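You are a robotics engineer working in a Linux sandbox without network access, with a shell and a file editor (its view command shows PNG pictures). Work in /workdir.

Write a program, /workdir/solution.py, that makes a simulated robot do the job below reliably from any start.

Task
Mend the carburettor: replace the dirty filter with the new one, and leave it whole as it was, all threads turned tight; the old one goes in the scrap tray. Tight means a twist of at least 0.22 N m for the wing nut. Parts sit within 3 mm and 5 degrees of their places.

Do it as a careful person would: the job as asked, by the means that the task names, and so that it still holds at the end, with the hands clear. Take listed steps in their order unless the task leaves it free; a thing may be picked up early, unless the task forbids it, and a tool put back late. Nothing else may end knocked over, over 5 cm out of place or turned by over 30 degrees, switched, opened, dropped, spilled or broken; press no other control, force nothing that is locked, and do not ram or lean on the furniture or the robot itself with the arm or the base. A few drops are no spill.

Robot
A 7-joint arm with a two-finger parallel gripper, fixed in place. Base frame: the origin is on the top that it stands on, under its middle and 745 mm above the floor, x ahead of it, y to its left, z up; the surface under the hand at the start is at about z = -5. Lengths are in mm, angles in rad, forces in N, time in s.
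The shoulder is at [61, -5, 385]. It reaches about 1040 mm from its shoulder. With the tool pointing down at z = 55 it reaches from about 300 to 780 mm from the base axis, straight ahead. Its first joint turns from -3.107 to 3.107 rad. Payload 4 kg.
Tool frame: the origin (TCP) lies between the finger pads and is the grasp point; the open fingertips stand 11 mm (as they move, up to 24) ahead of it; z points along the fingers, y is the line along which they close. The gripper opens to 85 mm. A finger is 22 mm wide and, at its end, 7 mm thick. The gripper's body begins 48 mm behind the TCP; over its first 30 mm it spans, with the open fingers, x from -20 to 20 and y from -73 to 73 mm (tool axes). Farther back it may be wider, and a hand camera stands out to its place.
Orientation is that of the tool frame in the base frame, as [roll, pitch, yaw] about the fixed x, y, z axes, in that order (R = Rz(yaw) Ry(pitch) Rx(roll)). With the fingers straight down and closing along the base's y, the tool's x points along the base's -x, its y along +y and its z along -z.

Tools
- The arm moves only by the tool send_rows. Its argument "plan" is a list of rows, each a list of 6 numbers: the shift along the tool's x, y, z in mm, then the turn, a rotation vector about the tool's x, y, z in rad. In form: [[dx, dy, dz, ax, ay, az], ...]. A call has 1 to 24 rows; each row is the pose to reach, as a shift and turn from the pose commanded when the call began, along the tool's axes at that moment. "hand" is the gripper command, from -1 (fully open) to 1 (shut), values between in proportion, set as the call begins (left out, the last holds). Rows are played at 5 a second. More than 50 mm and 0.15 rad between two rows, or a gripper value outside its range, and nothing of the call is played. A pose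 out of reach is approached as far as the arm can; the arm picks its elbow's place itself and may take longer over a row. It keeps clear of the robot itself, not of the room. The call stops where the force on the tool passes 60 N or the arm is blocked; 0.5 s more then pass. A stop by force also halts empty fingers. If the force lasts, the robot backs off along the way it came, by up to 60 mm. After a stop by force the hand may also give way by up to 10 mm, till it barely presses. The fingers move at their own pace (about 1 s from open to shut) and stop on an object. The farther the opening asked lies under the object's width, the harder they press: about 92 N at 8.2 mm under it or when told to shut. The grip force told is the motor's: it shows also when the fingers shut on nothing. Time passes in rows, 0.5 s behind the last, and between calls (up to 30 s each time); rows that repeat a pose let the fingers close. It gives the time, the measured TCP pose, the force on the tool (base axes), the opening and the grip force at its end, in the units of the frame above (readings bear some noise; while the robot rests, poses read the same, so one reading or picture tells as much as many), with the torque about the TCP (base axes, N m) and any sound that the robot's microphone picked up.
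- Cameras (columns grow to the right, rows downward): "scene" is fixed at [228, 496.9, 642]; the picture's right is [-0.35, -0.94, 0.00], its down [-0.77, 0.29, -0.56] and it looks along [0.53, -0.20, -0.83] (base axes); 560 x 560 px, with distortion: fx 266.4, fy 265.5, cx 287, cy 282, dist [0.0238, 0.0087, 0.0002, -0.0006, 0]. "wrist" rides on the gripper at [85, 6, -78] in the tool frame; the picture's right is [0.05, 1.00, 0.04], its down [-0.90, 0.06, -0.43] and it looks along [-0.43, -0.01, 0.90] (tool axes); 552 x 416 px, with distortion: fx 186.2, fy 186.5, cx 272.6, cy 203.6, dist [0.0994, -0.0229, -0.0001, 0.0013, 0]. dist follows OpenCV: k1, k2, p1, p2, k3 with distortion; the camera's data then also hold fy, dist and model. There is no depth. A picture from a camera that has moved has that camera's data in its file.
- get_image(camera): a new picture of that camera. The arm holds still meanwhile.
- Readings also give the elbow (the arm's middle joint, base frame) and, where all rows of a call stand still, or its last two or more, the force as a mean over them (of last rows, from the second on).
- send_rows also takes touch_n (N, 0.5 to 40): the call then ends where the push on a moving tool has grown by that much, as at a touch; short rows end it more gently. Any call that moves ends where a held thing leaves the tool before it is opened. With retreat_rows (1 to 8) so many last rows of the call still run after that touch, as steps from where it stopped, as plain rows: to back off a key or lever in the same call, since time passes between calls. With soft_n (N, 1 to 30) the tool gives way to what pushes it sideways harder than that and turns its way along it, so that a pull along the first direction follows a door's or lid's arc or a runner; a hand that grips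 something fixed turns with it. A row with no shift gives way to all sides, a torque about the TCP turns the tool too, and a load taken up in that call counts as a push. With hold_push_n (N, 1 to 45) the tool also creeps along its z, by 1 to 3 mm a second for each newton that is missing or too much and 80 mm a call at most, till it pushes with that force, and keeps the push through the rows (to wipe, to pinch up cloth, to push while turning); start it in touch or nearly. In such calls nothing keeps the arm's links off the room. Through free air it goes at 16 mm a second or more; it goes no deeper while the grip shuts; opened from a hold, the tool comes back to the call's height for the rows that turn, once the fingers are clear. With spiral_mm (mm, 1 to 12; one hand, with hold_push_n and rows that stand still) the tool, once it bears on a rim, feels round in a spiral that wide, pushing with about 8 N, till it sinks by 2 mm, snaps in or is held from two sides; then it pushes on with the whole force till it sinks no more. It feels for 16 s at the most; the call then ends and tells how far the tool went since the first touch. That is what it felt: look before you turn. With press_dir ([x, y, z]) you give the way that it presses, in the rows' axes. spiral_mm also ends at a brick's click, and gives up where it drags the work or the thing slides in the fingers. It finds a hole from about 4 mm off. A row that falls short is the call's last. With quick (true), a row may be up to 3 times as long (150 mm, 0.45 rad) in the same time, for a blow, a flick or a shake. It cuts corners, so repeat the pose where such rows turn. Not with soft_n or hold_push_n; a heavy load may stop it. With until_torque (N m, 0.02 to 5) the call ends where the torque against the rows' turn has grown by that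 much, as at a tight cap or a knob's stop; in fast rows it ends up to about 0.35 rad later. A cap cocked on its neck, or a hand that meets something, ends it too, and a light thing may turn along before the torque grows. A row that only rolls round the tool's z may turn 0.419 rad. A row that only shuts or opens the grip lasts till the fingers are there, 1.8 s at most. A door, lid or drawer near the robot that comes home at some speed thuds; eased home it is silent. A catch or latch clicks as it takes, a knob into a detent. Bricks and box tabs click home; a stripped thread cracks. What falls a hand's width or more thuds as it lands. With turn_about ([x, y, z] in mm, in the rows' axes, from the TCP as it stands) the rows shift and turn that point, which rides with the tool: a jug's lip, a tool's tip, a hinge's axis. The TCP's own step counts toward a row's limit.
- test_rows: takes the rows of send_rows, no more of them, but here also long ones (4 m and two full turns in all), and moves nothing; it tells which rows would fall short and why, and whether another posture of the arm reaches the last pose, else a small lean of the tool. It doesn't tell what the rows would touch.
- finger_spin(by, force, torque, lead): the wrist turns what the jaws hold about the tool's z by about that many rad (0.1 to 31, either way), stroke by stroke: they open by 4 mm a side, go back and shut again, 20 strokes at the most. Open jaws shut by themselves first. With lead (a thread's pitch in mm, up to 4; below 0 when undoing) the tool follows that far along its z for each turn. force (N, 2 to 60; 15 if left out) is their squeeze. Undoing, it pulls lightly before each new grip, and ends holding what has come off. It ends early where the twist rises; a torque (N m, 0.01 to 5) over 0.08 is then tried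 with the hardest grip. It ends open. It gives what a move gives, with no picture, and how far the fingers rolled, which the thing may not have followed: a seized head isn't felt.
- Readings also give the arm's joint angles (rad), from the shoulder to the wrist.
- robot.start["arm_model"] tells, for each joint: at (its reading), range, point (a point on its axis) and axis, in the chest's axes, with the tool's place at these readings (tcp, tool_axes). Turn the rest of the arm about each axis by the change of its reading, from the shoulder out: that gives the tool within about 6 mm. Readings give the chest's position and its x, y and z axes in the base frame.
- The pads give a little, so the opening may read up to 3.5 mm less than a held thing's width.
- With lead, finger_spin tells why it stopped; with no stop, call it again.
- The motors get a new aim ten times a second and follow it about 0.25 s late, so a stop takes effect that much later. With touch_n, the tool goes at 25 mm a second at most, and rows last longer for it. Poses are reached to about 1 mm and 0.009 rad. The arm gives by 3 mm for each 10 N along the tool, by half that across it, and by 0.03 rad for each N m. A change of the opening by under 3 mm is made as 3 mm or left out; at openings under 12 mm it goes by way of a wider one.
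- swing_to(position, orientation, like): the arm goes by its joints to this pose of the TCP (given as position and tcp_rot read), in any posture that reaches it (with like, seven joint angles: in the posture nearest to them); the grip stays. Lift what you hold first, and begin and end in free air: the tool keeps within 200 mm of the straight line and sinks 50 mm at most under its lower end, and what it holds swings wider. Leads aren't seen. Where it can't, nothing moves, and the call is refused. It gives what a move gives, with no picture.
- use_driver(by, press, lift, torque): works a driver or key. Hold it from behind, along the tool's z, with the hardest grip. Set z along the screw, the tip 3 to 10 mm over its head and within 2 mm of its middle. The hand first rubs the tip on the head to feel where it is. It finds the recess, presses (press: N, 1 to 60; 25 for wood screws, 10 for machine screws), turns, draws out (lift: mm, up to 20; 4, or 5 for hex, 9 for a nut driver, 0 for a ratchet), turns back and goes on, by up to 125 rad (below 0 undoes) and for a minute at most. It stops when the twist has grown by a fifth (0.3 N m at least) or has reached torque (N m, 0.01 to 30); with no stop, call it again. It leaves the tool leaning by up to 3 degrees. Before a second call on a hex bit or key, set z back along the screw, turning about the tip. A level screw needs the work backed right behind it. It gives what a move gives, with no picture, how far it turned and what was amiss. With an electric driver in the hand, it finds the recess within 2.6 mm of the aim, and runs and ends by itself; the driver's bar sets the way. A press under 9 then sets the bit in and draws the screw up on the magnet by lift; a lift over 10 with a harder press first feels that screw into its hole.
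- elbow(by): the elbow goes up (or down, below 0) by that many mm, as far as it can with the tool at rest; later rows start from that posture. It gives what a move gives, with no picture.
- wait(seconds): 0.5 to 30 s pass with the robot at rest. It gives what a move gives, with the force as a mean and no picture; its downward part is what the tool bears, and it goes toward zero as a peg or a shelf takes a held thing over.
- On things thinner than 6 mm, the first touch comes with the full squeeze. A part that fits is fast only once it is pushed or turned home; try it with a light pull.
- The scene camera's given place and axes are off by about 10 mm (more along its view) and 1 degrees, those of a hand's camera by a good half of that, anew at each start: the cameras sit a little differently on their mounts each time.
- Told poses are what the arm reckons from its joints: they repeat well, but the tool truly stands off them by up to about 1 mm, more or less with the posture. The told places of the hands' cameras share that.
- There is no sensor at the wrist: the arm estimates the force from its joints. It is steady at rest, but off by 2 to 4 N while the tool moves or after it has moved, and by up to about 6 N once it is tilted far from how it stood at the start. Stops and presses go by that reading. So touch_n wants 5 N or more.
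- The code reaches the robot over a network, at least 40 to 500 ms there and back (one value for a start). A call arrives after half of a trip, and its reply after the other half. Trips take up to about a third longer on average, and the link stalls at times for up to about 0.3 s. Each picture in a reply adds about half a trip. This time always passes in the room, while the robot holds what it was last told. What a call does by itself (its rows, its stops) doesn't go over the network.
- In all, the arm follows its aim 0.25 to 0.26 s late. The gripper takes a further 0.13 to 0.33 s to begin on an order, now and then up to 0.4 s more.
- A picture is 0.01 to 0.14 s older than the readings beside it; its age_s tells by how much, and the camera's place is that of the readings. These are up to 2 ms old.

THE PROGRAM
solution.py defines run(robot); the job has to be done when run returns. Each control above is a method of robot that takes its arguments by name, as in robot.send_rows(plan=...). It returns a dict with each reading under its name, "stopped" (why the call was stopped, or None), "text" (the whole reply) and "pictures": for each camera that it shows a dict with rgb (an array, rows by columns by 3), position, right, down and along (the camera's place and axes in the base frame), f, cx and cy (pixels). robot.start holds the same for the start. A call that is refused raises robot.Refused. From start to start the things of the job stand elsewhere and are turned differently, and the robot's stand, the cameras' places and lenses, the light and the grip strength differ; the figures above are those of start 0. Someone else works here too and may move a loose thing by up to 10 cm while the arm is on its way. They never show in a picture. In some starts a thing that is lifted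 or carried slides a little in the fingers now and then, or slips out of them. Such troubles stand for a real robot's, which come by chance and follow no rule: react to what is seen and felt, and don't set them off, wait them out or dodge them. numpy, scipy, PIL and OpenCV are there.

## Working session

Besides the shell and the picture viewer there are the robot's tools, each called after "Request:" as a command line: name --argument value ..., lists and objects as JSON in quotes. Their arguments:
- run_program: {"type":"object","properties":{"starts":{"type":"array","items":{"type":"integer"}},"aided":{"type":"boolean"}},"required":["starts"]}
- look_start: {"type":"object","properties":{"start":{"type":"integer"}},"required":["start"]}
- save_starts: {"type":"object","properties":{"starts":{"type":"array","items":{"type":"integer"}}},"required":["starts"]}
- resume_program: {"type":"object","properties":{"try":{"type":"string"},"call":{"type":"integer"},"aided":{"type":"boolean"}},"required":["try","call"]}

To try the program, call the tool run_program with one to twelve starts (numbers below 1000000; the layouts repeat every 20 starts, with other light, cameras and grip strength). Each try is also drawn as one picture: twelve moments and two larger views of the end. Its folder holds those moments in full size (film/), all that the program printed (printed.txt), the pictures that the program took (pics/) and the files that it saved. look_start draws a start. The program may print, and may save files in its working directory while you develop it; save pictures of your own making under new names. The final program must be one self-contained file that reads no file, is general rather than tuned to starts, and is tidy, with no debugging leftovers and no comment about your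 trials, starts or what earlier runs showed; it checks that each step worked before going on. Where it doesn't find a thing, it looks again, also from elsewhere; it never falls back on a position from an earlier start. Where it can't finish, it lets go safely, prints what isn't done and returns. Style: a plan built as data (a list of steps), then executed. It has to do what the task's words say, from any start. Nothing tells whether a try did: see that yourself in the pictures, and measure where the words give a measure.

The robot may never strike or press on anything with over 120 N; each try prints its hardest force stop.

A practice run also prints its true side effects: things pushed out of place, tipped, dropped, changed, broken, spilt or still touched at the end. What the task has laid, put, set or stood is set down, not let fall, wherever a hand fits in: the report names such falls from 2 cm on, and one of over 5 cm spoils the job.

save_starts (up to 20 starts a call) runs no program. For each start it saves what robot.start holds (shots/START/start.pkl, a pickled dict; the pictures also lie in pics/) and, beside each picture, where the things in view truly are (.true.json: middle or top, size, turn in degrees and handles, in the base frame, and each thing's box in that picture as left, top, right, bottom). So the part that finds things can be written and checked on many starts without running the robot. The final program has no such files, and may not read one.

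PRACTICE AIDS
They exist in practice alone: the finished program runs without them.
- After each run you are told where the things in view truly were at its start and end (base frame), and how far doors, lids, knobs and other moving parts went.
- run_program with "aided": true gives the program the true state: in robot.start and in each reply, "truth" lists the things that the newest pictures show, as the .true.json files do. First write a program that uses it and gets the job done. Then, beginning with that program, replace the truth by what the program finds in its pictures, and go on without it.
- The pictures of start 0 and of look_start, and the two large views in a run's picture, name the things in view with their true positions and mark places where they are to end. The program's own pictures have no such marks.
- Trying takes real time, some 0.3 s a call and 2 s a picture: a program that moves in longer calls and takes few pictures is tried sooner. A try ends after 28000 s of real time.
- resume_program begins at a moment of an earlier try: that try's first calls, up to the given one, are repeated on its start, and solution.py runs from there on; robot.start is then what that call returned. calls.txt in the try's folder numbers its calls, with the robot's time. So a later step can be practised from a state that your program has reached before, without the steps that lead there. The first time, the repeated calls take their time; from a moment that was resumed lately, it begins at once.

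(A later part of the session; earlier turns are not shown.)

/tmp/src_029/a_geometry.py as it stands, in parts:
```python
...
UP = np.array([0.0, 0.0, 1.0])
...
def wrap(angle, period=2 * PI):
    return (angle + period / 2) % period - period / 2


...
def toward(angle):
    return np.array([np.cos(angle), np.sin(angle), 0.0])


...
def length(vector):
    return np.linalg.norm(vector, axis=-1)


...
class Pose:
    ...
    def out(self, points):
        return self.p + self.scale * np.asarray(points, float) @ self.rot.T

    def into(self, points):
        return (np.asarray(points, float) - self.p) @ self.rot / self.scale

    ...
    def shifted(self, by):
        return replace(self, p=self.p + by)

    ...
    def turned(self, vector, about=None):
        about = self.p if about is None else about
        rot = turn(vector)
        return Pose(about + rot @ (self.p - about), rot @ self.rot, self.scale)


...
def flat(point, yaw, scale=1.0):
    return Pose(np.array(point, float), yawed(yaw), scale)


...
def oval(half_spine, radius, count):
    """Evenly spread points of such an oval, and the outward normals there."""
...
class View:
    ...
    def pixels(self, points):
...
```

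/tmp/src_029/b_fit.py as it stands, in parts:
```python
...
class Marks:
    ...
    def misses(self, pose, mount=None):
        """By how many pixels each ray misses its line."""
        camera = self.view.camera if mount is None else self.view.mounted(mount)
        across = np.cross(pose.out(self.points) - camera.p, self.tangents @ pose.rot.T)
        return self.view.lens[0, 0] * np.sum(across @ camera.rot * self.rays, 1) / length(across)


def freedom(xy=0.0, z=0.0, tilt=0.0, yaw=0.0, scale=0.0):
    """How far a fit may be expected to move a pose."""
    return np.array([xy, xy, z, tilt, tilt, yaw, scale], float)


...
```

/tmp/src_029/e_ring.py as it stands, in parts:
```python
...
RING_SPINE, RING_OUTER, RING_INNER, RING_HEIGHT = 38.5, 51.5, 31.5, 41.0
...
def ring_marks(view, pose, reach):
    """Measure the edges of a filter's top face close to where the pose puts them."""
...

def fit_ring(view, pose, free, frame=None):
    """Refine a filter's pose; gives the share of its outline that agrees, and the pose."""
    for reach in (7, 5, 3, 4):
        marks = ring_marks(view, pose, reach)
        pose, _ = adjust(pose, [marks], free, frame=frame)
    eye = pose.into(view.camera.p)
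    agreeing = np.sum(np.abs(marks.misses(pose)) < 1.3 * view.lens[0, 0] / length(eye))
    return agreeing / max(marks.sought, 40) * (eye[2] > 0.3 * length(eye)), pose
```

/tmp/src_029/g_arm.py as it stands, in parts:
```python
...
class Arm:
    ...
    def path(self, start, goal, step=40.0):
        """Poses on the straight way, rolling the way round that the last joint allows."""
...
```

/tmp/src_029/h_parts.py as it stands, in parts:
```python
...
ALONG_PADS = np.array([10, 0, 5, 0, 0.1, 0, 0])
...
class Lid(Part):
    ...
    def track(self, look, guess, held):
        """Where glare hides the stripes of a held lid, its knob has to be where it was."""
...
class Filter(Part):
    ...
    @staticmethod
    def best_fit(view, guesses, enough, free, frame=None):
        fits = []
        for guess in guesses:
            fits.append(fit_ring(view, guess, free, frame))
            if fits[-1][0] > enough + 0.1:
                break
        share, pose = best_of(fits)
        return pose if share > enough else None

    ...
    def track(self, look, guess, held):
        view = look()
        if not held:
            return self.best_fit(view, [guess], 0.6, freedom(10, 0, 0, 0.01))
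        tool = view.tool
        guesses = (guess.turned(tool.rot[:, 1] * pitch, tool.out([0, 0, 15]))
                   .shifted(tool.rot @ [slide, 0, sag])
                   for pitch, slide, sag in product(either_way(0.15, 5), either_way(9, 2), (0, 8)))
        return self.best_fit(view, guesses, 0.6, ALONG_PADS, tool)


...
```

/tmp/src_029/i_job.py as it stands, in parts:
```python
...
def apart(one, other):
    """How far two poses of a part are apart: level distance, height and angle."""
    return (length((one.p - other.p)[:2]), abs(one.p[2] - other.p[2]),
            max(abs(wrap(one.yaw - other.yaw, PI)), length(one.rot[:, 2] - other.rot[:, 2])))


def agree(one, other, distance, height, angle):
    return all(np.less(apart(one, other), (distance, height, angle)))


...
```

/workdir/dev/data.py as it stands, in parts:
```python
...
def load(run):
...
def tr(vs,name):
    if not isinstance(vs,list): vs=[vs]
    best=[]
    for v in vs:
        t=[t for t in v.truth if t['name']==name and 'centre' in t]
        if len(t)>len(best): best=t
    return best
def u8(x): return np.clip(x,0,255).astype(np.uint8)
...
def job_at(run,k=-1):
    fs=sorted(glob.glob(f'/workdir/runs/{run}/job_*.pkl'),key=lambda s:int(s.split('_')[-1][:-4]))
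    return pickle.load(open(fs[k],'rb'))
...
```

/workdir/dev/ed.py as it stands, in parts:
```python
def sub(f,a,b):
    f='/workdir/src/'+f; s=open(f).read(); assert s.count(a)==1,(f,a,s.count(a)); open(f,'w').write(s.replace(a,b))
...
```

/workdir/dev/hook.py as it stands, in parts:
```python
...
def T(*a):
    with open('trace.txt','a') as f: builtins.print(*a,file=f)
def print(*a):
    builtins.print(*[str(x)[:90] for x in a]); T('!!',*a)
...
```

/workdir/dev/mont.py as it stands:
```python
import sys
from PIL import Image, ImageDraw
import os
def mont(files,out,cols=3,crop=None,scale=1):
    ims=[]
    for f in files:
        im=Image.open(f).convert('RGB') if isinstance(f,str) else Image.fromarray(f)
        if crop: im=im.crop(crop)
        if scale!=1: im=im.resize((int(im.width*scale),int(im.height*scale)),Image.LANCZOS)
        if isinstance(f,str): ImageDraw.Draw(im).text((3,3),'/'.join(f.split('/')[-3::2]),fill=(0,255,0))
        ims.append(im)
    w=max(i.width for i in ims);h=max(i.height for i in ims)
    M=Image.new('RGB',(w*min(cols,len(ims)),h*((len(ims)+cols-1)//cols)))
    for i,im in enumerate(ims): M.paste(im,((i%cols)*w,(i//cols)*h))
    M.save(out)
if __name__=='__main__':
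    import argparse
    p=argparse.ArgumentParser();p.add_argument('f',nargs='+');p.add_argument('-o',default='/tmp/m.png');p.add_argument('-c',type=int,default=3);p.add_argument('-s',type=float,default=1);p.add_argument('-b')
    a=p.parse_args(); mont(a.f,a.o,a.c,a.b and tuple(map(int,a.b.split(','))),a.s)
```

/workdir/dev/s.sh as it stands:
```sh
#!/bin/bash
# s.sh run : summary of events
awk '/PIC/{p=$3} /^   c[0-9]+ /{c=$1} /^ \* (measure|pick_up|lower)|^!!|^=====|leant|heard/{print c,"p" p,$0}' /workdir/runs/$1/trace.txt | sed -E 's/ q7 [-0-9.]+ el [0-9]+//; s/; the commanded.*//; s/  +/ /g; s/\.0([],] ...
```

Request:
run_program --starts '[112,113,60,61,62,63,64,65,66,67,68,69]' --aided true

```text
start 112: the program ran to its end; ended at 1106 s after 558 calls; force stops 0; side effects: none; picture: runs/032_start112/film.png
truly, at the start (base frame, mm): new filter middle [658.0, -344.0, 12.0], turned -52.0 degrees; air cleaner lid middle [597.0, -111.0, 114.0], turned 94.0 degrees; wing nut middle [601.0, -169.0, 119.0], turned 94.0 degrees; dirty filter middle [597.0, -111.0, 84.0], turned 94.0 degrees; scrap tray top [603.0, 116.0, -6.0], turned 99.0 degrees; kit box leaflet middle [365.0, -509.0, 123.0], turned -86.0 degrees
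truly, at the end (base frame, mm): new filter middle [597.0, -110.0, 84.0], turned 94.0 degrees; air cleaner lid middle [598.0, -110.0, 114.0], turned 94.0 degrees; wing nut middle [601.0, -169.0, 119.0], turned 85.0 degrees; wing nut middle [593.0, -52.0, 119.0], turned 76.0 degrees; dirty filter middle [612.0, 116.0, 16.0], turned -81.0 degrees; scrap tray top [603.0, 116.0, -6.0], turned 99.0 degrees; carburettor leaflet middle [308.0, 29.0, 123.0], turned 90.0 degrees; scrap tray middle [603.0, 116.0, 6.0], turned 99.0 degrees
truly, parts that move: blue kit box left front ear turns from 90 (shut) to 0 (open) degrees: -0 at the start, -0 to -0 on the way, -0 at the end; blue kit box inner wall turns from 90 (shut) to 0 (open) degrees: -0 at the start, -0 to -0 on the way, -0 at the end; blue kit box wall top turns from 90 (shut) to 0 (open) degrees: -0 at the start, -0 to -0 on the way, -0 at the end; blue kit box front wall turns from 90 (shut) to 0 (open) degrees: -0 at the start, -0 to -0 on the way, -0 at the end; blue kit box left side turns from 90 (shut) to 0 (open) degrees: 0 at the start, 0 to 0 on the way, 0 at the end
fit the new filter: the new filter is no longer where it was
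fit the new filter: the new filter is no longer where it was
put the lid back: stopped in row 8: the held thing left the tool; the commanded pose is no
The filter is replaced and both wing nuts are tight.

start 113: the program ran to its end; ended at 1231 s after 573 calls; force stops 0; side effects: none; picture: runs/032_start113/film.png
truly, at the start (base frame, mm): new filter middle [672.0, -444.0, 16.0], turned 57.0 degrees; air cleaner lid middle [642.0, -209.0, 118.0], turned 96.0 degrees; wing nut middle [648.0, -268.0, 125.0], turned 143.0 degrees; wing nut middle [636.0, -150.0, 125.0], turned -140.0 degrees; dirty filter middle [642.0, -209.0, 89.0], turned 96.0 degrees; scrap tray top [638.0, 33.0, -2.0], turned 110.0 degrees; carburettor leaflet middle [385.0, -103.0, 126.0], turned 106.0 degrees; kit box leaflet middle [419.0, -613.0, 126.0], turned -84.0 degrees
truly, at the end (base frame, mm): new filter middle [642.0, -209.0, 89.0], turned -85.0 degrees; air cleaner lid middle [642.0, -210.0, 118.0], turned 96.0 degrees; wing nut middle [648.0, -268.0, 124.0], turned 99.0 degrees; wing nut middle [636.0, -150.0, 124.0], turned 101.0 degrees; dirty filter middle [639.0, 37.0, 20.0], turned -69.0 degrees; scrap tray top [638.0, 33.0, -2.0], turned 110.0 degrees; carburettor leaflet middle [385.0, -103.0, 126.0], turned 106.0 degrees; scrap tray middle [638.0, 33.0, 8.0], turned 110.0 degrees
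truly, parts that move: blue kit box left front ear turns from 90 (shut) to 0 (open) degrees: -0 at the start, -0 to -0 on the way, -0 at the end; blue kit box inner wall turns from 90 (shut) to 0 (open) degrees: -0 at the start, -0 to -0 on the way, -0 at the end; blue kit box wall top turns from 90 (shut) to 0 (open) degrees: -0 at the start, -0 to -0 on the way, -0 at the end; blue kit box front wall turns from 90 (shut) to 0 (open) degrees: -0 at the start, -0 to -0 on the way, -0 at the end; blue kit box left side turns from 90 (shut) to 0 (open) degrees: 0 at the start, 0 to 0 on the way, 0 at the end
fit the new filter: the new filter isn't seen in the fingers
fit the new filter: the new filter isn't seen in the fingers
The filter is replaced and both wing nuts are tight.

start 60: the program ran to its end; ended at 1142 s after 533 calls; force stops 0; side effects: none; picture: runs/032_start60/film.png
truly, at the start (base frame, mm): new filter middle [766.0, 82.0, 16.0], turned -100.0 degrees; air cleaner lid middle [580.0, 251.0, 116.0], turned 130.0 degrees; wing nut middle [617.0, 207.0, 122.0], turned 25.0 degrees; wing nut middle [542.0, 295.0, 122.0], turned 130.0 degrees; dirty filter middle [580.0, 251.0, 88.0], turned 130.0 degrees; scrap tray top [431.0, 445.0, -1.0], turned 113.0 degrees; carburettor leaflet middle [285.0, 111.0, 127.0], turned 128.0 degrees; scrap tray middle [431.0, 445.0, 10.0], turned 113.0 degrees
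truly, at the end (base frame, mm): new filter middle [580.0, 251.0, 88.0], turned 130.0 degrees; air cleaner lid middle [580.0, 252.0, 116.0], turned 130.0 degrees; wing nut middle [617.0, 207.0, 122.0], turned 90.0 degrees; wing nut middle [542.0, 295.0, 122.0], turned 95.0 degrees; dirty filter middle [439.0, 441.0, 20.0], turned -67.0 degrees; scrap tray top [431.0, 445.0, -1.0], turned 113.0 degrees; carburettor leaflet middle [285.0, 111.0, 127.0], turned 128.0 degrees; scrap tray middle [431.0, 445.0, 10.0], turned 113.0 degrees
truly, parts that move: blue kit box inner wall turns from 90 (shut) to 0 (open) degrees: -0 at the start, -0 to -0 on the way, -0 at the end; blue kit box left front ear turns from 90 (shut) to 0 (open) degrees: -0 at the start, -0 to -0 on the way, -0 at the end; blue kit box wall top turns from 90 (shut) to 0 (open) degrees: -0 at the start, -0 to -0 on the way, -0 at the end; blue kit box front wall turns from 90 (shut) to 0 (open) degrees: -0 at the start, -0 to -0 on the way, -0 at the end
The filter is replaced and both wing nuts are tight.

start 61: the program ran to its end; ended at 1018 s after 471 calls; force stops 0; side effects: none; picture: runs/032_start61/film.png
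truly, at the start (base frame, mm): 
truly, at the end (base frame, mm): new filter middle [585.0, -231.0, 86.0], turned 92.0 degrees; air cleaner lid middle [585.0, -230.0, 114.0], turned 92.0 degrees; wing nut middle [587.0, -288.0, 120.0], turned 179.0 degrees; wing nut middle [582.0, -174.0, 120.0], turned -175.0 degrees; dirty filter middle [582.0, 42.0, 20.0], turned -84.0 degrees; scrap tray top [576.0, 35.0, -2.0], turned 96.0 degrees; carburettor leaflet middle [273.0, -138.0, 127.0], turned 90.0 degrees; scrap tray middle [576.0, 35.0, 10.0], turned 96.0 degrees
truly, parts that move: blue kit box left side turns from 90 (shut) to 0 (open) degrees: 0 at the start, 0 to 0 on the way, 0 at the end; blue kit box left front ear turns from 90 (shut) to 0 (open) degrees: -0 at the start, -0 to -0 on the way, -0 at the end; blue kit box left back ear turns from 90 (shut) to 0 (open) degrees: 0 at the start, 0 to 0 on the way, 0 at the end
The filter is replaced and both wing nuts are tight.

start 62: the program ran to its end; ended at 1276 s after 534 calls; force stops 0; side effects: none; picture: runs/032_start62/film.png
truly, at the start (base frame, mm): new filter middle [767.0, 74.0, 13.0], turned 18.0 degrees; air cleaner lid middle [616.0, 224.0, 114.0], turned 132.0 degrees; wing nut middle [655.0, 180.0, 119.0], turned 132.0 degrees; wing nut middle [577.0, 267.0, 121.0], turned -129.0 degrees; dirty filter middle [616.0, 224.0, 85.0], turned 132.0 degrees; scrap tray top [469.0, 438.0, -5.0], turned 141.0 degrees; kit box leaflet middle [673.0, -234.0, 124.0], turned -48.0 degrees; hub bearing middle [333.0, -107.0, 2.0], turned -18.0 degrees; blue kit box left front ear middle [431.0, -310.0, -7.0], turned to -0.0 degrees (shut 90.0, open 0.0);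 blue kit box left side middle [518.0, -373.0, -7.0], turned to 0.0 degrees (shut 90.0, open 0.0); dust cap middle [250.0, -102.0, 2.0], turned -54.0 degrees; carburettor leaflet middle [298.0, 178.0, 124.0], turned 133.0 degrees
truly, at the end (base frame, mm): new filter middle [616.0, 224.0, 85.0], turned -48.0 degrees; air cleaner lid middle [616.0, 224.0, 114.0], turned 131.0 degrees; wing nut middle [655.0, 180.0, 119.0], turned 78.0 degrees; wing nut middle [577.0, 267.0, 119.0], turned -112.0 degrees; dirty filter middle [471.0, 441.0, 17.0], turned -39.0 degrees; scrap tray top [469.0, 438.0, -5.0], turned 141.0 degrees; carburettor leaflet middle [298.0, 178.0, 124.0], turned 133.0 degrees; scrap tray middle [469.0, 438.0, 7.0], turned 141.0 degrees
truly, parts that move: blue kit box left front ear turns from 90 (shut) to 0 (open) degrees: -0 at the start, -0 to -0 on the way, -0 at the end; blue kit box left side turns from 90 (shut) to 0 (open) degrees: 0 at the start, 0 to 0 on the way, 0 at the end; blue kit box left back ear turns from 90 (shut) to 0 (open) degrees: 0 at the start, 0 to 0 on the way, 0 at the end; blue kit box left lid wing turns from 90 (shut) to 0 (open) degrees: 0 at the start, 0 to 0 on the way, 0 at the end
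screw the right wing nut tight: stopped in row 11: the held thing left the tool; the comma
The filter is replaced and both wing nuts are tight.

start 63: the program ran to its end; ended at 1094 s after 544 calls; force stops 0; side effects: none; picture: runs/032_start63/film.png
truly, at the start (base frame, mm): new filter middle [585.0, -377.0, 13.0], turned -68.0 degrees; air cleaner lid middle [590.0, -204.0, 110.0], turned 96.0 degrees; wing nut middle [595.0, -260.0, 116.0], turned -111.0 degrees; wing nut middle [584.0, -148.0, 116.0], turned 96.0 degrees; dirty filter middle [590.0, -204.0, 82.0], turned 96.0 degrees; scrap tray top [560.0, 54.0, -4.0], turned 105.0 degrees; scrap tray middle [560.0, 54.0, 6.0], turned 105.0 degrees; carburettor leaflet middle [264.0, -92.0, 125.0], turned 92.0 degrees
truly, at the end (base frame, mm): new filter middle [589.0, -204.0, 82.0], turned 96.0 degrees; air cleaner lid middle [589.0, -204.0, 110.0], turned 96.0 degrees; wing nut middle [595.0, -260.0, 116.0], turned -145.0 degrees; wing nut middle [584.0, -148.0, 116.0], turned 40.0 degrees; dirty filter middle [567.0, 46.0, 17.0], turned -76.0 degrees; scrap tray top [560.0, 54.0, -4.0], turned 105.0 degrees; carburettor leaflet middle [264.0, -92.0, 125.0], turned 92.0 degrees; scrap tray middle [560.0, 54.0, 6.0], turned 105.0 degrees
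truly, parts that move: blue kit box left front ear turns from 90 (shut) to 0 (open) degrees: -0 at the start, -0 to -0 on the way, -0 at the end; blue kit box left side turns from 90 (shut) to 0 (open) degrees: 0 at the start, 0 to 0 on the way, 0 at the end
The filter is replaced and both wing nuts are tight.

start 64: the program ran to its end; ended at 1142 s after 544 calls; force stops 0; side effects: none; picture: runs/032_start64/film.png
truly, at the start (base frame, mm): new filter middle [663.0, -485.0, 12.0], turned 125.0 degrees; air cleaner lid middle [627.0, -281.0, 111.0], turned 86.0 degrees; wing nut middle [623.0, -339.0, 117.0], turned -171.0 degrees; wing nut middle [632.0, -224.0, 118.0], turned 52.0 degrees; dirty filter middle [627.0, -281.0, 83.0], turned 86.0 degrees; scrap tray top [642.0, -17.0, -6.0], turned 87.0 degrees; blue kit box inner wall middle [158.0, -435.0, -8.0], turned to -0.0 degrees (shut 90.0, open 0.0); blue kit box wall top middle [141.0, -457.0, -8.0], turned to -0.0 degrees (shut 90.0, open 0.0); blue kit box front wall middle [124.0, -479.0, -8.0], turned to -0.0 degrees (shut 90.0, open 0.0); kit box leaflet middle [338.0, -641.0, 123.0], turned -94.0 degrees; blue kit box left front ear middle [212.0, -546.0, -8.0], turned to -0.0 degrees (shut 90.0, open 0.0); hub bearing middle [94.0, -335.0, 1.0], turned -83.0 degrees; blue kit box right front ear middle [37.0, -410.0, -8.0], turned to -0.0 degrees (shut 90.0, open 0.0); dust cap middle [139.0, -241.0, 1.0], turned -85.0 degrees; blue kit box middle [59.0, -563.0, -8.0], turned 142.0 degrees; blue kit box left side middle [147.0, -631.0, -8.0], turned to 0.0 degrees (shut 90.0, open 0.0)
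truly, at the end (base frame, mm): new filter middle [628.0, -281.0, 83.0], turned -94.0 degrees; air cleaner lid middle [628.0, -281.0, 111.0], turned 86.0 degrees; wing nut middle [623.0, -339.0, 117.0], turned -155.0 degrees; wing nut middle [632.0, -224.0, 117.0], turned -152.0 degrees; dirty filter middle [645.0, -17.0, 16.0], turned -94.0 degrees; scrap tray top [642.0, -17.0, -6.0], turned 87.0 degrees; carburettor leaflet middle [375.0, -142.0, 123.0], turned 97.0 degrees; scrap tray middle [642.0, -17.0, 6.0], turned 87.0 degrees
truly, parts that move: blue kit box inner wall turns from 90 (shut) to 0 (open) degrees: -0 at the start, -0 to -0 on the way, -0 at the end; blue kit box wall top turns from 90 (shut) to 0 (open) degrees: -0 at the start, -0 to -0 on the way, -0 at the end; blue kit box front wall turns from 90 (shut) to 0 (open) degrees: -0 at the start, -0 to -0 on the way, -0 at the end; blue kit box left front ear turns from 90 (shut) to 0 (open) degrees: -0 at the start, -0 to -0 on the way, -0 at the end; blue kit box right front ear turns from 90 (shut) to 0 (open) degrees: -0 at the start, -0 to -0 on the way, -0 at the end; blue kit box left side turns from 90 (shut) to 0 (open) degrees: 0 at the start, 0 to 0 on the way, 0 at the end; blue kit box left back ear turns from 90 (shut) to 0 (open) degrees: 0 at the start, 0 to 0 on the way, 0 at the end
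The filter is replaced and both wing nuts are tight.

start 65: the program ran to its end; ended at 1045 s after 485 calls; force stops 0; side effects: none; picture: runs/032_start65/film.png
truly, at the start (base frame, mm): new filter middle [616.0, -438.0, 17.0], turned -16.0 degrees; air cleaner lid middle [570.0, -283.0, 120.0], turned 89.0 degrees; wing nut middle [568.0, -342.0, 127.0], turned 179.0 degrees; wing nut middle [571.0, -223.0, 126.0], turned 89.0 degrees; dirty filter middle [570.0, -283.0, 90.0], turned 89.0 degrees; scrap tray top [583.0, -17.0, -2.0], turned 80.0 degrees; carburettor leaflet middle [347.0, -190.0, 127.0], turned 80.0 degrees; dust cap middle [100.0, -295.0, 5.0], turned -116.0 degrees; kit box leaflet middle [299.0, -656.0, 127.0], turned -91.0 degrees
truly, at the end (base frame, mm): new filter middle [570.0, -283.0, 90.0], turned 89.0 degrees; air cleaner lid middle [569.0, -283.0, 120.0], turned 88.0 degrees; wing nut middle [568.0, -342.0, 126.0], turned 168.0 degrees; wing nut middle [571.0, -223.0, 126.0], turned -175.0 degrees; dirty filter middle [580.0, -15.0, 21.0], turned 79.0 degrees; scrap tray top [583.0, -17.0, -2.0], turned 80.0 degrees; carburettor leaflet middle [347.0, -190.0, 127.0], turned 80.0 degrees; scrap tray middle [583.0, -17.0, 10.0], turned 80.0 degrees
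truly, parts that move: blue kit box left front ear turns from 90 (shut) to 0 (open) degrees: -0 at the start, -0 to -0 on the way, -0 at the end; blue kit box left side turns from 90 (shut) to 0 (open) degrees: 0 at the start, 0 to 0 on the way, 0 at the end
The filter is replaced and both wing nuts are tight.

start 66: the program ran to its end; ended at 1047 s after 493 calls; force stops 0; side effects: none; picture: runs/032_start66/film.png
truly, at the start (base frame, mm): new filter middle [159.0, -776.0, 20.0], turned -53.0 degrees; air cleaner lid middle [271.0, -634.0, 124.0], turned 44.0 degrees; wing nut middle [228.0, -676.0, 130.0], turned 44.0 degrees; wing nut middle [315.0, -593.0, 131.0], turned 79.0 degrees; dirty filter middle [271.0, -634.0, 94.0], turned 44.0 degrees; scrap tray top [464.0, -497.0, 2.0], turned 56.0 degrees; carburettor leaflet middle [210.0, -395.0, 131.0], turned 35.0 degrees; hub bearing middle [-81.0, -381.0, 10.0], turned -80.0 degrees
truly, at the end (base frame, mm): air cleaner lid middle [272.0, -634.0, 124.0], turned 43.0 degrees; wing nut middle [228.0, -676.0, 130.0], turned -134.0 degrees; wing nut middle [315.0, -593.0, 130.0], turned 44.0 degrees; dirty filter middle [473.0, -504.0, 24.0], turned 56.0 degrees; scrap tray top [464.0, -497.0, 2.0], turned 56.0 degrees; carburettor leaflet middle [210.0, -395.0, 131.0], turned 35.0 degrees; scrap tray middle [464.0, -497.0, 13.0], turned 56.0 degrees
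truly, parts that move: blue kit box inner wall turns from 90 (shut) to 0 (open) degrees: -0 at the start, -0 to -0 on the way, -0 at the end; blue kit box wall top turns from 90 (shut) to 0 (open) degrees: -0 at the start, -0 to -0 on the way, -0 at the end; blue kit box left front ear turns from 90 (shut) to 0 (open) degrees: -0 at the start, -0 to -0 on the way, -0 at the end; blue kit box front wall turns from 90 (shut) to 0 (open) degrees: -0 at the start, -0 to -0 on the way, -0 at the end; blue kit box right front ear turns from 90 (shut) to 0 (open) degrees: -0 at the start, -0 to -0 on the way, -0 at the end
The filter is replaced and both wing nuts are tight.

start 67: the program ran to its end; ended at 1163 s after 544 calls; force stops 0; side effects: none; picture: runs/032_start67/film.png
truly, at the start (base frame, mm): new filter middle [569.0, -423.0, 13.0], turned -44.0 degrees; air cleaner lid middle [568.0, -175.0, 112.0], turned 95.0 degrees; wing nut middle [573.0, -232.0, 117.0], turned 95.0 degrees; wing nut middle [562.0, -118.0, 117.0], turned 95.0 degrees; dirty filter middle [568.0, -175.0, 83.0], turned 95.0 degrees; scrap tray top [560.0, 59.0, -5.0], turned 91.0 degrees; carburettor leaflet middle [276.0, -73.0, 124.0], turned 108.0 degrees; scrap tray middle [560.0, 59.0, 7.0], turned 91.0 degrees
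truly, at the end (base frame, mm): new filter middle [568.0, -175.0, 83.0], turned 96.0 degrees; air cleaner lid middle [568.0, -176.0, 112.0], turned 96.0 degrees; wing nut middle [573.0, -232.0, 117.0], turned -175.0 degrees; wing nut middle [562.0, -118.0, 117.0], turned 29.0 degrees; dirty filter middle [559.0, 58.0, 17.0], turned -89.0 degrees; scrap tray top [560.0, 59.0, -5.0], turned 91.0 degrees; carburettor leaflet middle [276.0, -73.0, 124.0], turned 108.0 degrees; scrap tray middle [560.0, 59.0, 7.0], turned 91.0 degrees
truly, parts that move: blue kit box left side turns from 90 (shut) to 0 (open) degrees: 0 at the start, 0 to 0 on the way, 0 at the end; blue kit box left front ear turns from 90 (shut) to 0 (open) degrees: -0 at the start, -0 to -0 on the way, -0 at the end; blue kit box left back ear turns from 90 (shut) to 0 (open) degrees: 0 at the start, 0 to 0 on the way, 0 at the end; blue kit box left lid wing turns from 90 (shut) to 0 (open) degrees: 0 at the start, 0 to 0 on the way, 0 at the end
The filter is replaced and both wing nuts are tight.

start 68: the program ran to its end; ended at 1038 s after 533 calls; force stops 0; side effects: none; picture: runs/032_start68/film.png
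truly, at the start (base frame, mm): new filter middle [702.0, -229.0, 21.0], turned -155.0 degrees; air cleaner lid middle [621.0, -86.0, 122.0], turned 95.0 degrees; wing nut middle [626.0, -144.0, 129.0], turned 60.0 degrees; wing nut middle [616.0, -27.0, 128.0], turned 6.0 degrees; dirty filter middle [621.0, -86.0, 93.0], turned 95.0 degrees; scrap tray top [611.0, 149.0, 4.0], turned 99.0 degrees; kit box leaflet middle [395.0, -487.0, 132.0], turned -85.0 degrees; white lens middle [623.0, -542.0, 26.0], turned 112.0 degrees; blue kit box left front ear middle [247.0, -361.0, 1.0], turned to -0.0 degrees (shut 90.0, open 0.0); orange lens middle [591.0, -648.0, 26.0], turned 94.0 degrees; carburettor leaflet middle [310.0, -43.0, 132.0], turned 97.0 degrees; blue kit box left side middle [224.0, -466.0, 1.0], turned to 0.0 degrees (shut 90.0, open 0.0)
truly, at the end (base frame, mm): new filter middle [621.0, -85.0, 93.0], turned 95.0 degrees; air cleaner lid middle [621.0, -85.0, 122.0], turned 95.0 degrees; wing nut middle [626.0, -144.0, 128.0], turned -139.0 degrees; wing nut middle [616.0, -27.0, 128.0], turned 56.0 degrees; dirty filter middle [606.0, 135.0, 25.0], turned 99.0 degrees; scrap tray top [611.0, 149.0, 4.0], turned 99.0 degrees; carburettor leaflet middle [310.0, -43.0, 132.0], turned 97.0 degrees; scrap tray middle [611.0, 149.0, 15.0], turned 99.0 degrees
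truly, parts that move: blue kit box left front ear turns from 90 (shut) to 0 (open) degrees: -0 at the start, -0 to -0 on the way, -0 at the end; blue kit box left side turns from 90 (shut) to 0 (open) degrees: 0 at the start, 0 to 0 on the way, 0 at the end; blue kit box inner wall turns from 90 (shut) to 0 (open) degrees: 0 at the start, 0 to 0 on the way, 0 at the end; blue kit box wall top turns from 90 (shut) to 0 (open) degrees: -0 at the start, -0 to -0 on the way, -0 at the end; blue kit box front wall turns from 90 (shut) to 0 (open) degrees: -0 at the start, -0 to -0 on the way, -0 at the end; blue kit box left back ear turns from 90 (shut) to 0 (open) degrees: 0 at the start, 0 to 0 on the way, 0 at the end
put the dirty filter in the scrap tray: stopped in row 17: the held thing left the tool; t
screw the right wing nut tight: the fingers miss the right wing nut
The filter is replaced and both wing nuts are tight.

start 69: the program ran to its end; ended at 1068 s after 537 calls; force stops 0; side effects: none; picture: runs/032_start69/film.png
truly, at the start (base frame, mm): new filter middle [588.0, -425.0, 15.0], turned 102.0 degrees; air cleaner lid middle [571.0, -178.0, 116.0], turned 93.0 degrees; wing nut middle [573.0, -236.0, 123.0], turned 174.0 degrees; wing nut middle [568.0, -120.0, 121.0], turned -148.0 degrees; dirty filter middle [571.0, -178.0, 87.0], turned 92.0 degrees; scrap tray top [559.0, 60.0, -3.0], turned 101.0 degrees; scrap tray middle [559.0, 60.0, 9.0], turned 101.0 degrees
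truly, at the end (base frame, mm): new filter middle [571.0, -178.0, 87.0], turned -88.0 degrees; air cleaner lid middle [571.0, -178.0, 116.0], turned 92.0 degrees; wing nut middle [573.0, -236.0, 121.0], turned 146.0 degrees; wing nut middle [568.0, -120.0, 121.0], turned -166.0 degrees; dirty filter middle [560.0, 60.0, 19.0], turned -79.0 degrees; scrap tray top [559.0, 60.0, -3.0], turned 101.0 degrees; carburettor leaflet middle [290.0, -108.0, 125.0], turned 95.0 degrees; scrap tray middle [559.0, 60.0, 9.0], turned 101.0 degrees
truly, parts that move: blue kit box left front ear turns from 90 (shut) to 0 (open) degrees: -0 at the start, -0 to -0 on the way, -0 at the end; blue kit box left side turns from 90 (shut) to 0 (open) degrees: 0 at the start, 0 to 0 on the way, 0 at the end
put the dirty filter in the scrap tray: stopped in row 22: the held thing left the tool; t
The filter is replaced and both wing nuts are tight.
```

```bash
cd /workdir && cp /tmp/final_030.py solution.py; for s in 68 69; do echo == $s; dev/s.sh 032_start$s | sed -n '/put the dirty filter in the scrap tray call/,/fit the new filter call/p'; done; echo; for s in 112 113; do echo == $s; sed -n '/===== fit the new filter/,/===== put the lid/p' runs/032_start$s/trace.txt | awk '/PIC/{p=$3;m=0} /fit_ring/{if($2>m)m=$2} /^ \* (track|measure)/{printf "p%s %s %s%s; ",p,substr($2,1,1),m,($5=="None"?" NONE":"")} /pick_up/{printf "\n%s\n",$0}'; echo; done; for r in runs/032_*; do grep tighten/ $r/trace.txt | sed -E 's/.*Mz ([-0-9.]+).*/\1/' | awk '$1>1{printf "%s ",$1}'; done; grep -il "crack" runs/032_*/trace.txt
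```

```text
== 68
c184 p34 ===== put the dirty filter in the scrap tray call 184
c190 p36 measure dirty filter [621.1 -85.8 113.2] y-85.0 t0.0 TRUE [621, -85, 93] y95.0 t0 z[71, 115]
c190 p36 pick_up dirty filter rough False cost 0.0 tool [662.8 -82.1 113.2] y95.0 t0.0
c201 p40 c201 bring_over/travel/move t 403.2 [596.9 100. 188.5] y-40.2 t0.3 F [1, -1.3, 0.6] Mz 0.0 w 12.8 g 0.1 heard: thud stopped in row 17: the he
c201 p40 !! put the dirty filter in the scrap tray: stopped in row 17: the held thing left the tool
c210 p42 measure dirty filter None TRUE [625, 116, 54] y-28.0 t0 z[32, 75]
c214 p44 measure dirty filter [625.8 115.6 73.1] y152.1 t0.0 TRUE [625, 116, 54] y-28.0 t0 z[32, 75]
c214 p44 pick_up dirty filter rough False cost 0.0 tool [606.2 78.6 73.1] y-27.9 t0.0
c228 p50 lower dirty filter goal [606. 135.6 44.3] y-81.0 t0.0 tool z 43.5
c235 p51 measure dirty filter [605.8 135.2 44.8] y-81.5 t0.0 TRUE [606, 135, 25] y99.0 t0 z[4, 47]
c238 p52 ===== fit the new filter call 238
== 69
c226 p34 ===== put the dirty filter in the scrap tray call 226
c231 p36 measure dirty filter [ 570.8 -178.6 106.2] y-87.5 t0.0 TRUE [571, -178, 87] y93.0 t0 z[65, 108]
c231 p36 pick_up dirty filter rough False cost 0.0 tool [ 612.7 -176.7 106.2] y92.5 t0.0
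c245 p41 !! put the dirty filter in the scrap tray: stopped in row 22: the held thing left the tool
c254 p43 measure dirty filter None TRUE [560, 60, 19] y-79.0 t0 z[-3, 41]
c259 p45 measure dirty filter [559.7 59.4 37.9] y101.3 t0.0 TRUE [560, 60, 19] y-79.0 t0 z[-3, 41]
c259 p45 ===== fit the new filter call 259

== 112
p45 m 1.00; 
 * pick_up new filter rough False cost 0.0 tool [ 691.5 -318.2   30.8] y-52.0 t0.0

   c265 transfer/pick_up/set_opening t 509.6 [ 611.2 -318.4  126.9] y-29.8 t14.2 F [-0.2, 0.1, 1.2] Mz -0.33 w 33.8 g 0.1 q7 -0.48 el 622

   c266 pick_up/travel/move t 511.5 [ 692.1 -318.2   76. ] y-52.2 t0.1 F [-1.8, -0.2, 1.3] Mz -0.06 w 33.8 g 0.0 q7 -0.58 el 471
p46 t 0.95; 
   c268 seat_part/transfer/pick_up t 516.2 [ 691.5 -317.6   31. ] y-52.1 t0.1 F [0.1, -0.9, 1.0] Mz 0.03 w 33.8 g 0.1 q7 -0.57 el 444
p47 t 0.53 NONE; p48 m 1.00; 
 * pick_up new filter rough False cost 0.0 tool [ 691.5 -318.2   30.7] y-51.9 t0.0

   c275 transfer/pick_up/set_opening t 529.6 [ 602.1 -311.1  124.9] y-30.2 t14.2 F [-0.6, 0.1, 2.7] Mz -0.1 w 33.8 g 0.1 q7 -0.49 el 629

   c276 pick_up/travel/move t 531.5 [ 691.7 -318.    75.7] y-51.9 t0.2 F [-1.4, -0.3, 1.1] Mz -0.13 w 33.8 g 0.0 q7 -0.56 el 471
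p49 t 0.93; 
   c278 seat_part/transfer/pick_up t 536.2 [ 691.5 -317.7   30.2] y-51.9 t0.2 F [-1.1, 0.1, 2.4] Mz -0.2 w 33.8 g 0.0 q7 -0.56 el 445
p50 t 0.47 NONE; p51 m 1.00; 
 * pick_up new filter rough False cost 0.0 tool [ 625.  -369.6   30.7] y-52.0 t0.0

   c285 transfer/pick_up/set_opening t 550.0 [ 604.2 -337.1  132. ] y-30.1 t7.0 F [-0.2, -1.0, 2.6] Mz -0.21 w 33.8 g 0.1 q7 -0.32 el 599

   c286 pick_up/travel/move t 551.5 [ 625.2 -369.1   75.7] y-52.0 t0.3 F [-3.1, 0.3, 2.2] Mz -0.13 w 33.8 g 0.0 q7 -0.52 el 515
p52 t 1.00; 
   c288 seat_part/transfer/pick_up t 556.2 [ 624.9 -369.1   30.4] y-52.0 t0.3 F [0.0, -0.6, 1.5] Mz -0.09 w 33.8 g 0.1 q7 -0.52 el 488
p53 t 0.97; 
   c290 transfer/pick_up/set_opening t 558.1 [ 624.8 -369.1   30.5] y-51.9 t0.3 F [1.1, -0.4, 0.9] Mz -0.08 w 19.4 g 44.7 q7 -0.52 el 488

   c291 transfer/pick_up/feel t 560.7 [ 624.5 -369.7   50.5] y-52.0 t0.1 F [-0.8, -0.7, -0.9] Mz -0.2 w 19.4 g 44.3 q7 -0.53 el 499
p54 t 0.72; p55 t 0.85; p56 t 0.68; p57 t 0.72; p58 m 1.00; 
== 113
p45 m 1.00; 
 * pick_up new filter rough True cost 18.5 tool [ 608.2 -473.8   36.2] y-95.1 t8.6

   c239 transfer/pick_up/set_opening t 490.3 [ 623.8 -412.1  129.6] y-36.1 t14.4 F [0.4, 0.8, -0.3] Mz 0.0 w 34.8 g 0.1 q7 -0.49 el 560

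   c240 pick_up/travel/move t 492.9 [ 608.1 -473.    80.6] y-95.1 t8.4 F [0.0, -0.2, 1.5] Mz 0.15 w 34.8 g 0.0 q7 -1.22 el 483
p46 t 0.96; 
   c242 make_handy/transfer/pick_up t 497.7 [ 608.9 -473.7   35.6] y-95.0 t8.5 F [-0.2, 0.8, 0.4] Mz 0.12 w 34.8 g 0.1 q7 -1.23 el 455
p47 t 0.78; 
   c244 transfer/pick_up/set_opening t 499.5 [ 608.8 -473.5   36.8] y-95.0 t8.5 F [-0.8, 1.1, 2.4] Mz 0.05 w 23.1 g 54.4 q7 -1.23 el 456

   c245 transfer/pick_up/feel t 502.1 [ 608.5 -473.7   56.1] y-95.0 t8.5 F [-0.1, 0.1, -1.5] Mz -0.08 w 22.9 g 54.6 q7 -1.23 el 466
p48 t 0.60 NONE; p49 t 0.57 NONE; p50 m 1.00; 
 * pick_up new filter rough True cost 24.5 tool [ 634.6 -456.    36.6] y-103.0 t17.2

   c261 transfer/pick_up/set_opening t 573.2 [ 642.8 -394.6  125.5] y-34.0 t14.6 F [0.3, 0.1, -0.1] Mz -0.06 w 34.8 g 0.1 q7 -0.46 el 557

   c262 pick_up/travel/move t 575.8 [ 634.6 -456.3   81.9] y-103.0 t17.1 F [-0.2, 1.0, 0.7] Mz 0.11 w 34.8 g 0.1 q7 -1.49 el 485
p51 t 0.97; 
   c264 make_handy/transfer/pick_up t 580.3 [ 634.6 -456.3   36.5] y-102.9 t17.1 F [0.7, 0.4, -0.2] Mz 0.02 w 34.8 g 0.1 q7 -1.50 el 456
p52 t 0.72; 
   c266 transfer/pick_up/set_opening t 581.9 [ 634.5 -456.4   36.7] y-102.9 t17.2 F [0.2, 0.2, 0.3] Mz 0.03 w 23.1 g 62.8 q7 -1.50 el 457

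   c267 transfer/pick_up/feel t 584.5 [ 634.7 -456.4   56.6] y-102.9 t17.2 F [0.4, -0.7, -0.7] Mz 0.04 w 23.1 g 61.4 q7 -1.49 el 470
p53 t 0.60 NONE; p54 t 0.62; p55 t 0.68; p56 t 0.62; p57 m 1.00; 
 * pick_up new filter rough True cost 24.5 tool [ 655.6 -440.5   36.9] y-104.3 t17.2

   c284 transfer/pick_up/set_opening t 651.1 [ 665.  -406.1  143.4] y-32.2 t6.9 F [-0.3, 1.3, 0.5] Mz 0.02 w 35.1 g 0.0 q7 -0.21 el 514

   c285 pick_up/travel/move t 654.1 [ 655.5 -440.5   81.8] y-104.3 t17.3 F [-0.6, 1.4, -0.4] Mz 0.12 w 35.1 g 0.2 q7 -1.49 el 464
p58 t 1.00; 
   c287 make_handy/transfer/pick_up t 658.9 [ 655.3 -440.8   36.7] y-104.3 t17.3 F [0.2, 2.7, 1.3] Mz 0.06 w 35.1 g 0.0 q7 -1.50 el 435
p59 t 0.68; 
   c289 transfer/pick_up/set_opening t 660.5 [ 655.2 -440.7   36.9] y-104.3 t17.3 F [0.4, 2.4, 1.5] Mz 0.01 w 23.1 g 59.9 q7 -1.50 el 435

   c290 transfer/pick_up/feel t 663.0 [ 655.2 -440.7   56.5] y-104.3 t17.0 F [0.3, 1.6, -1.1] Mz -0.07 w 23.1 g 60.2 q7 -1.50 el 450
p60 t 0.62; p61 t 0.62; p62 t 0.65; p63 t 0.65; p64 t 0.62; p65 m 1.00; 
 * pick_up new filter rough False cost 0.0 tool [ 623.3 -436.    36.6] y-134.7 t0.0

   c308 transfer/pick_up/set_opening t 697.2 [ 599.9 -442.9  145.3] y-37.6 t6.8 F [0.5, 1.3, 0.2] Mz -0.04 w 34.8 g 0.1 q7 -0.29 el 544

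   c309 pick_up/travel/move t 700.7 [ 623.5 -436.    81.4] y-134.6 t0.2 F [0.8, 0.5, -0.7] Mz 0.07 w 34.8 g 0.0 q7 -1.80 el 466
p66 t 1.00; 
   c311 seat_part/transfer/pick_up t 705.4 [ 622.7 -435.7   36.5] y-134.5 t0.2 F [0.5, 0.5, 0.1] Mz 0.05 w 34.8 g 0.1 q7 -1.81 el 439
p67 t 1.00; 
   c313 transfer/pick_up/set_opening t 707.5 [ 622.8 -435.7   36.9] y-134.6 t0.2 F [0.3, 1.2, 1.1] Mz -0.04 w 19.5 g 40.0 q7 -1.81 el 439

   c314 transfer/pick_up/feel t 710.1 [ 623.5 -435.7   56.5] y-134.5 t0.3 F [0.7, 0.9, 0.1] Mz -0.07 w 19.5 g 39.5 q7 -1.80 el 451
p68 t 1.00; p69 t 1.00; p70 t 0.87; p71 t 0.87; p72 m 1.00; 
1.17 1.11 1.06 1.01 1.14 1.01 1.09 1.04 1.05 1.05 1.05 1.05 1.02 1.03 1.01 1.16 1.09 1.01 1.08 1.17 1.09 1.14 1.01 1.08 
```

```bash
cd /workdir && cat > /tmp/v11.py <<'EOF'
import sys; sys.path.insert(0,'/workdir/dev')
from data import *
ims=[]
for run,idx in (('032_start112',(47,50,54)),('032_start113',(48,53,59))):
    vs=load('/workdir/runs/'+run); j=job_at(run)
    for i in idx:
        v=vs[i]; t=tr(v,'new filter')[0]
        g=flat(np.array(t['centre'])+UP*(19.2*j.seat.scale),np.radians(t['yaw']),j.seat.scale)
        s,p=fit_ring(v,g,freedom(10,0,0,0.01)); s2,p2=fit_ring(v,g,freedom(10,2,0.02,0.02))
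        print(run,i,t['size'],j.seat.scale,'%.2f %.2f'%(s,s2),p2.p-g.p,np.degrees([p2.tilt,wrap(p2.yaw-g.yaw)]),t['tilt'])
        m=ring_marks(v,p,4); ok=np.abs(m.misses(p))<1.3*v.lens[0,0]/length(p.into(v.camera.p))
        im=u8(v.rgb).copy()
        allp=p.out(np.r_[oval(RING_SPINE,RING_OUTER,60)[0],oval(RING_SPINE,RING_INNER,40)[0]])
        for pts,c in ((allp,(255,255,255)),(p.out(m.points[~ok]),(0,0,255)),(p.out(m.points[ok]),(0,255,0))):
            for u in v.pixels(pts): cv2.circle(im,(int(u[0]),int(u[1])),2,c,-1)
        ims.append(im)
mont(ims,'/tmp/m.png',3)
EOF
python3 /tmp/v11.py
```

```text
032_start112 47 [183.0, 105.0, 44.0] 1.013555658089651 0.55 0.55 [ 0.35  0.61 -0.4 ] [ 3.25 -1.39] 0
032_start112 50 [183.0, 105.0, 44.0] 1.013555658089651 0.53 0.55 [0.63 0.82 0.04] [ 3.34 -1.79] 0
032_start112 54 [183.0, 105.0, 44.0] 1.013555658089651 0.88 0.90 [-0.33 -0.22  0.84] [1.13 1.03] 0
032_start113 48 [184.0, 105.0, 44.0] 1.0189386015850288 0.72 0.72 [-1.15 -0.6   2.54] [1.12 0.14] 0
032_start113 53 [184.0, 105.0, 44.0] 1.0189386015850288 0.72 0.75 [-0.59 -1.04  1.2 ] [ 1.55 -0.3 ] 0
032_start113 59 [184.0, 105.0, 44.0] 1.0189386015850288 0.72 0.72 [-0.65 -0.96  0.85] [1.79 0.2 ] 0
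```

View /tmp/m.png

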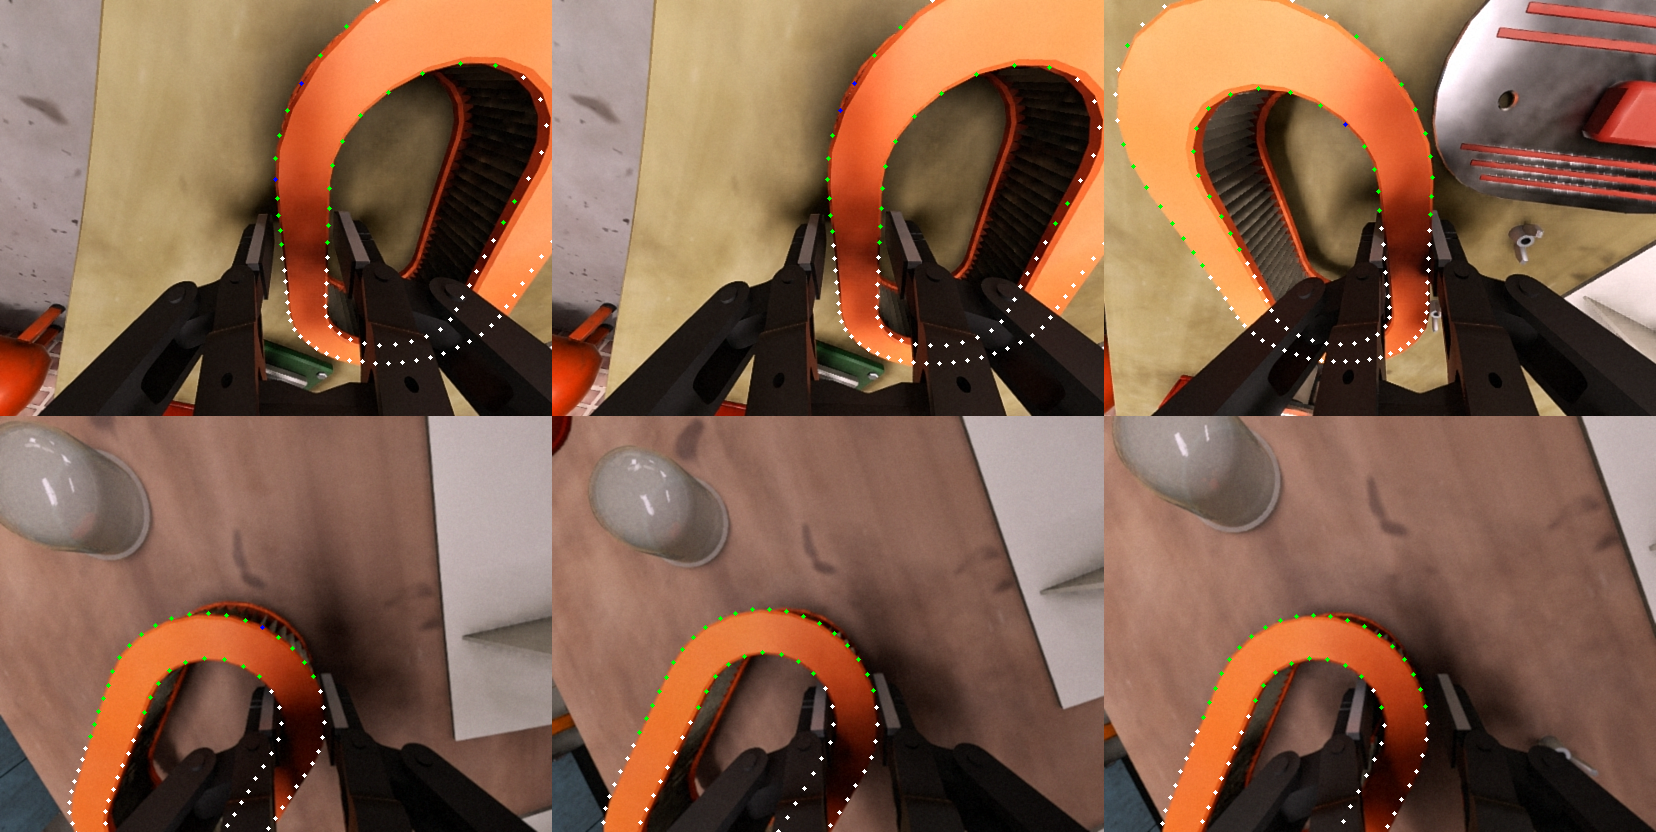

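```bash
cd /workdir && cat > /tmp/v12.py <<'EOF'
import sys,time; sys.path.insert(0,'/workdir/dev')
from data import *
rng=np.random.default_rng(0)
E=[];none=0;miss=0;fa=0;n=0;t0=time.time()
for r in sorted(glob.glob('/workdir/runs/032_*')+glob.glob('/workdir/runs/025_*')):
    vs=load(r); j=job_at(r.split('/')[-1])
    for i,v in enumerate(vs):
        if 'sense_load' not in v.tag and 'expect_in' not in v.tag: continue
        for part in (j.dirty,j.new):
            t=tr(v,part.name)
            if not t or length(v.tool.p-UP*20-t[0]['centre'])>75 or abs(v.tool.p[2]-20-t[0]['centre'][2])>8 or t[0]['tilt']>1: continue
            t=t[0]; g=flat(np.array(t['centre'])+UP*(19.5*j.seat.scale),np.radians(t['yaw']),j.seat.scale)
            g=fit_ring(v,g,freedom(1,1,0.01,0.01))[1]
            if 'expect_in' in v.tag:
                ok=lambda q:(lambda p:p is not None and agree(p,q,3.5,5,.07))(part.track(lambda:v,q,False))
                n+=1; miss+=not ok(g.shifted(toward(rng.uniform(0,7))))
                fa+=ok(g.shifted(toward(rng.uniform(0,7))*rng.uniform(15,60)))+ok(g.shifted(g.rot[:,0]*rng.choice([-1,1])*rng.uniform(15,60)))
            else:
                q=g.turned(v.tool.rot[:,1]*rng.normal(0,.05),v.tool.p).shifted(v.tool.rot@[rng.normal(0,2),0,-rng.uniform(0,9)])
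                p=part.track(lambda:v,q,True)
                if p is None: none+=1
                else: E.append(apart(p,g))
print('open',n,'miss',miss,'false',fa,'| held',len(E),'none',none,np.percentile(E,[50,90,100],axis=0).T.ravel(),time.time()-t0)
EOF
python3 /tmp/v12.py; cat > /tmp/e5.py <<'EOF'
import sys; sys.path.insert(0,'/workdir/dev')
from ed import *
sub('e_ring.py','''def fit_ring(view, pose, free, frame=None):
    """Refine a filter's pose; gives the share of its outline that agrees, and the pose."""
''','''def fit_ring(view, pose, free, frame=None, fewest=40):
    """Refine a filter's pose; gives the share of its outline that agrees, and the pose.

    The share is of the marks in sight, but of no fewer than fewest.
    """
''')
sub('e_ring.py','max(marks.sought, 40)','max(marks.sought, fewest)')
sub('h_parts.py','def best_fit(view, guesses, enough, free, frame=None):','def best_fit(view, guesses, enough, free, **options):')
sub('h_parts.py','fit_ring(view, guess, free, frame))','fit_ring(view, guess, free, **options))')
sub('h_parts.py','if fits[-1][0] > enough + 0.1:','if fits[-1][0] > 0.8:')
sub('h_parts.py','0.6, freedom(10, 0, 0, 0.01))','0.6, freedom(10, 0, 0, 0.01), fewest=26)')
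sub('h_parts.py','0.6, ALONG_PADS, tool)','0.6, ALONG_PADS, frame=tool, fewest=30)')
EOF
python3 /tmp/e5.py; python3 /tmp/v12.py
```

```text
open 51 miss 2 false 1 | held 181 none 1 [0.01 0.06 1.71 0.02 0.09 8.86 0.   0.   0.12] 53.39203977584839
open 51 miss 0 false 3 | held 182 none 0 [0.01 0.03 1.54 0.02 0.08 2.52 0.   0.   0.05] 27.277921438217163
```

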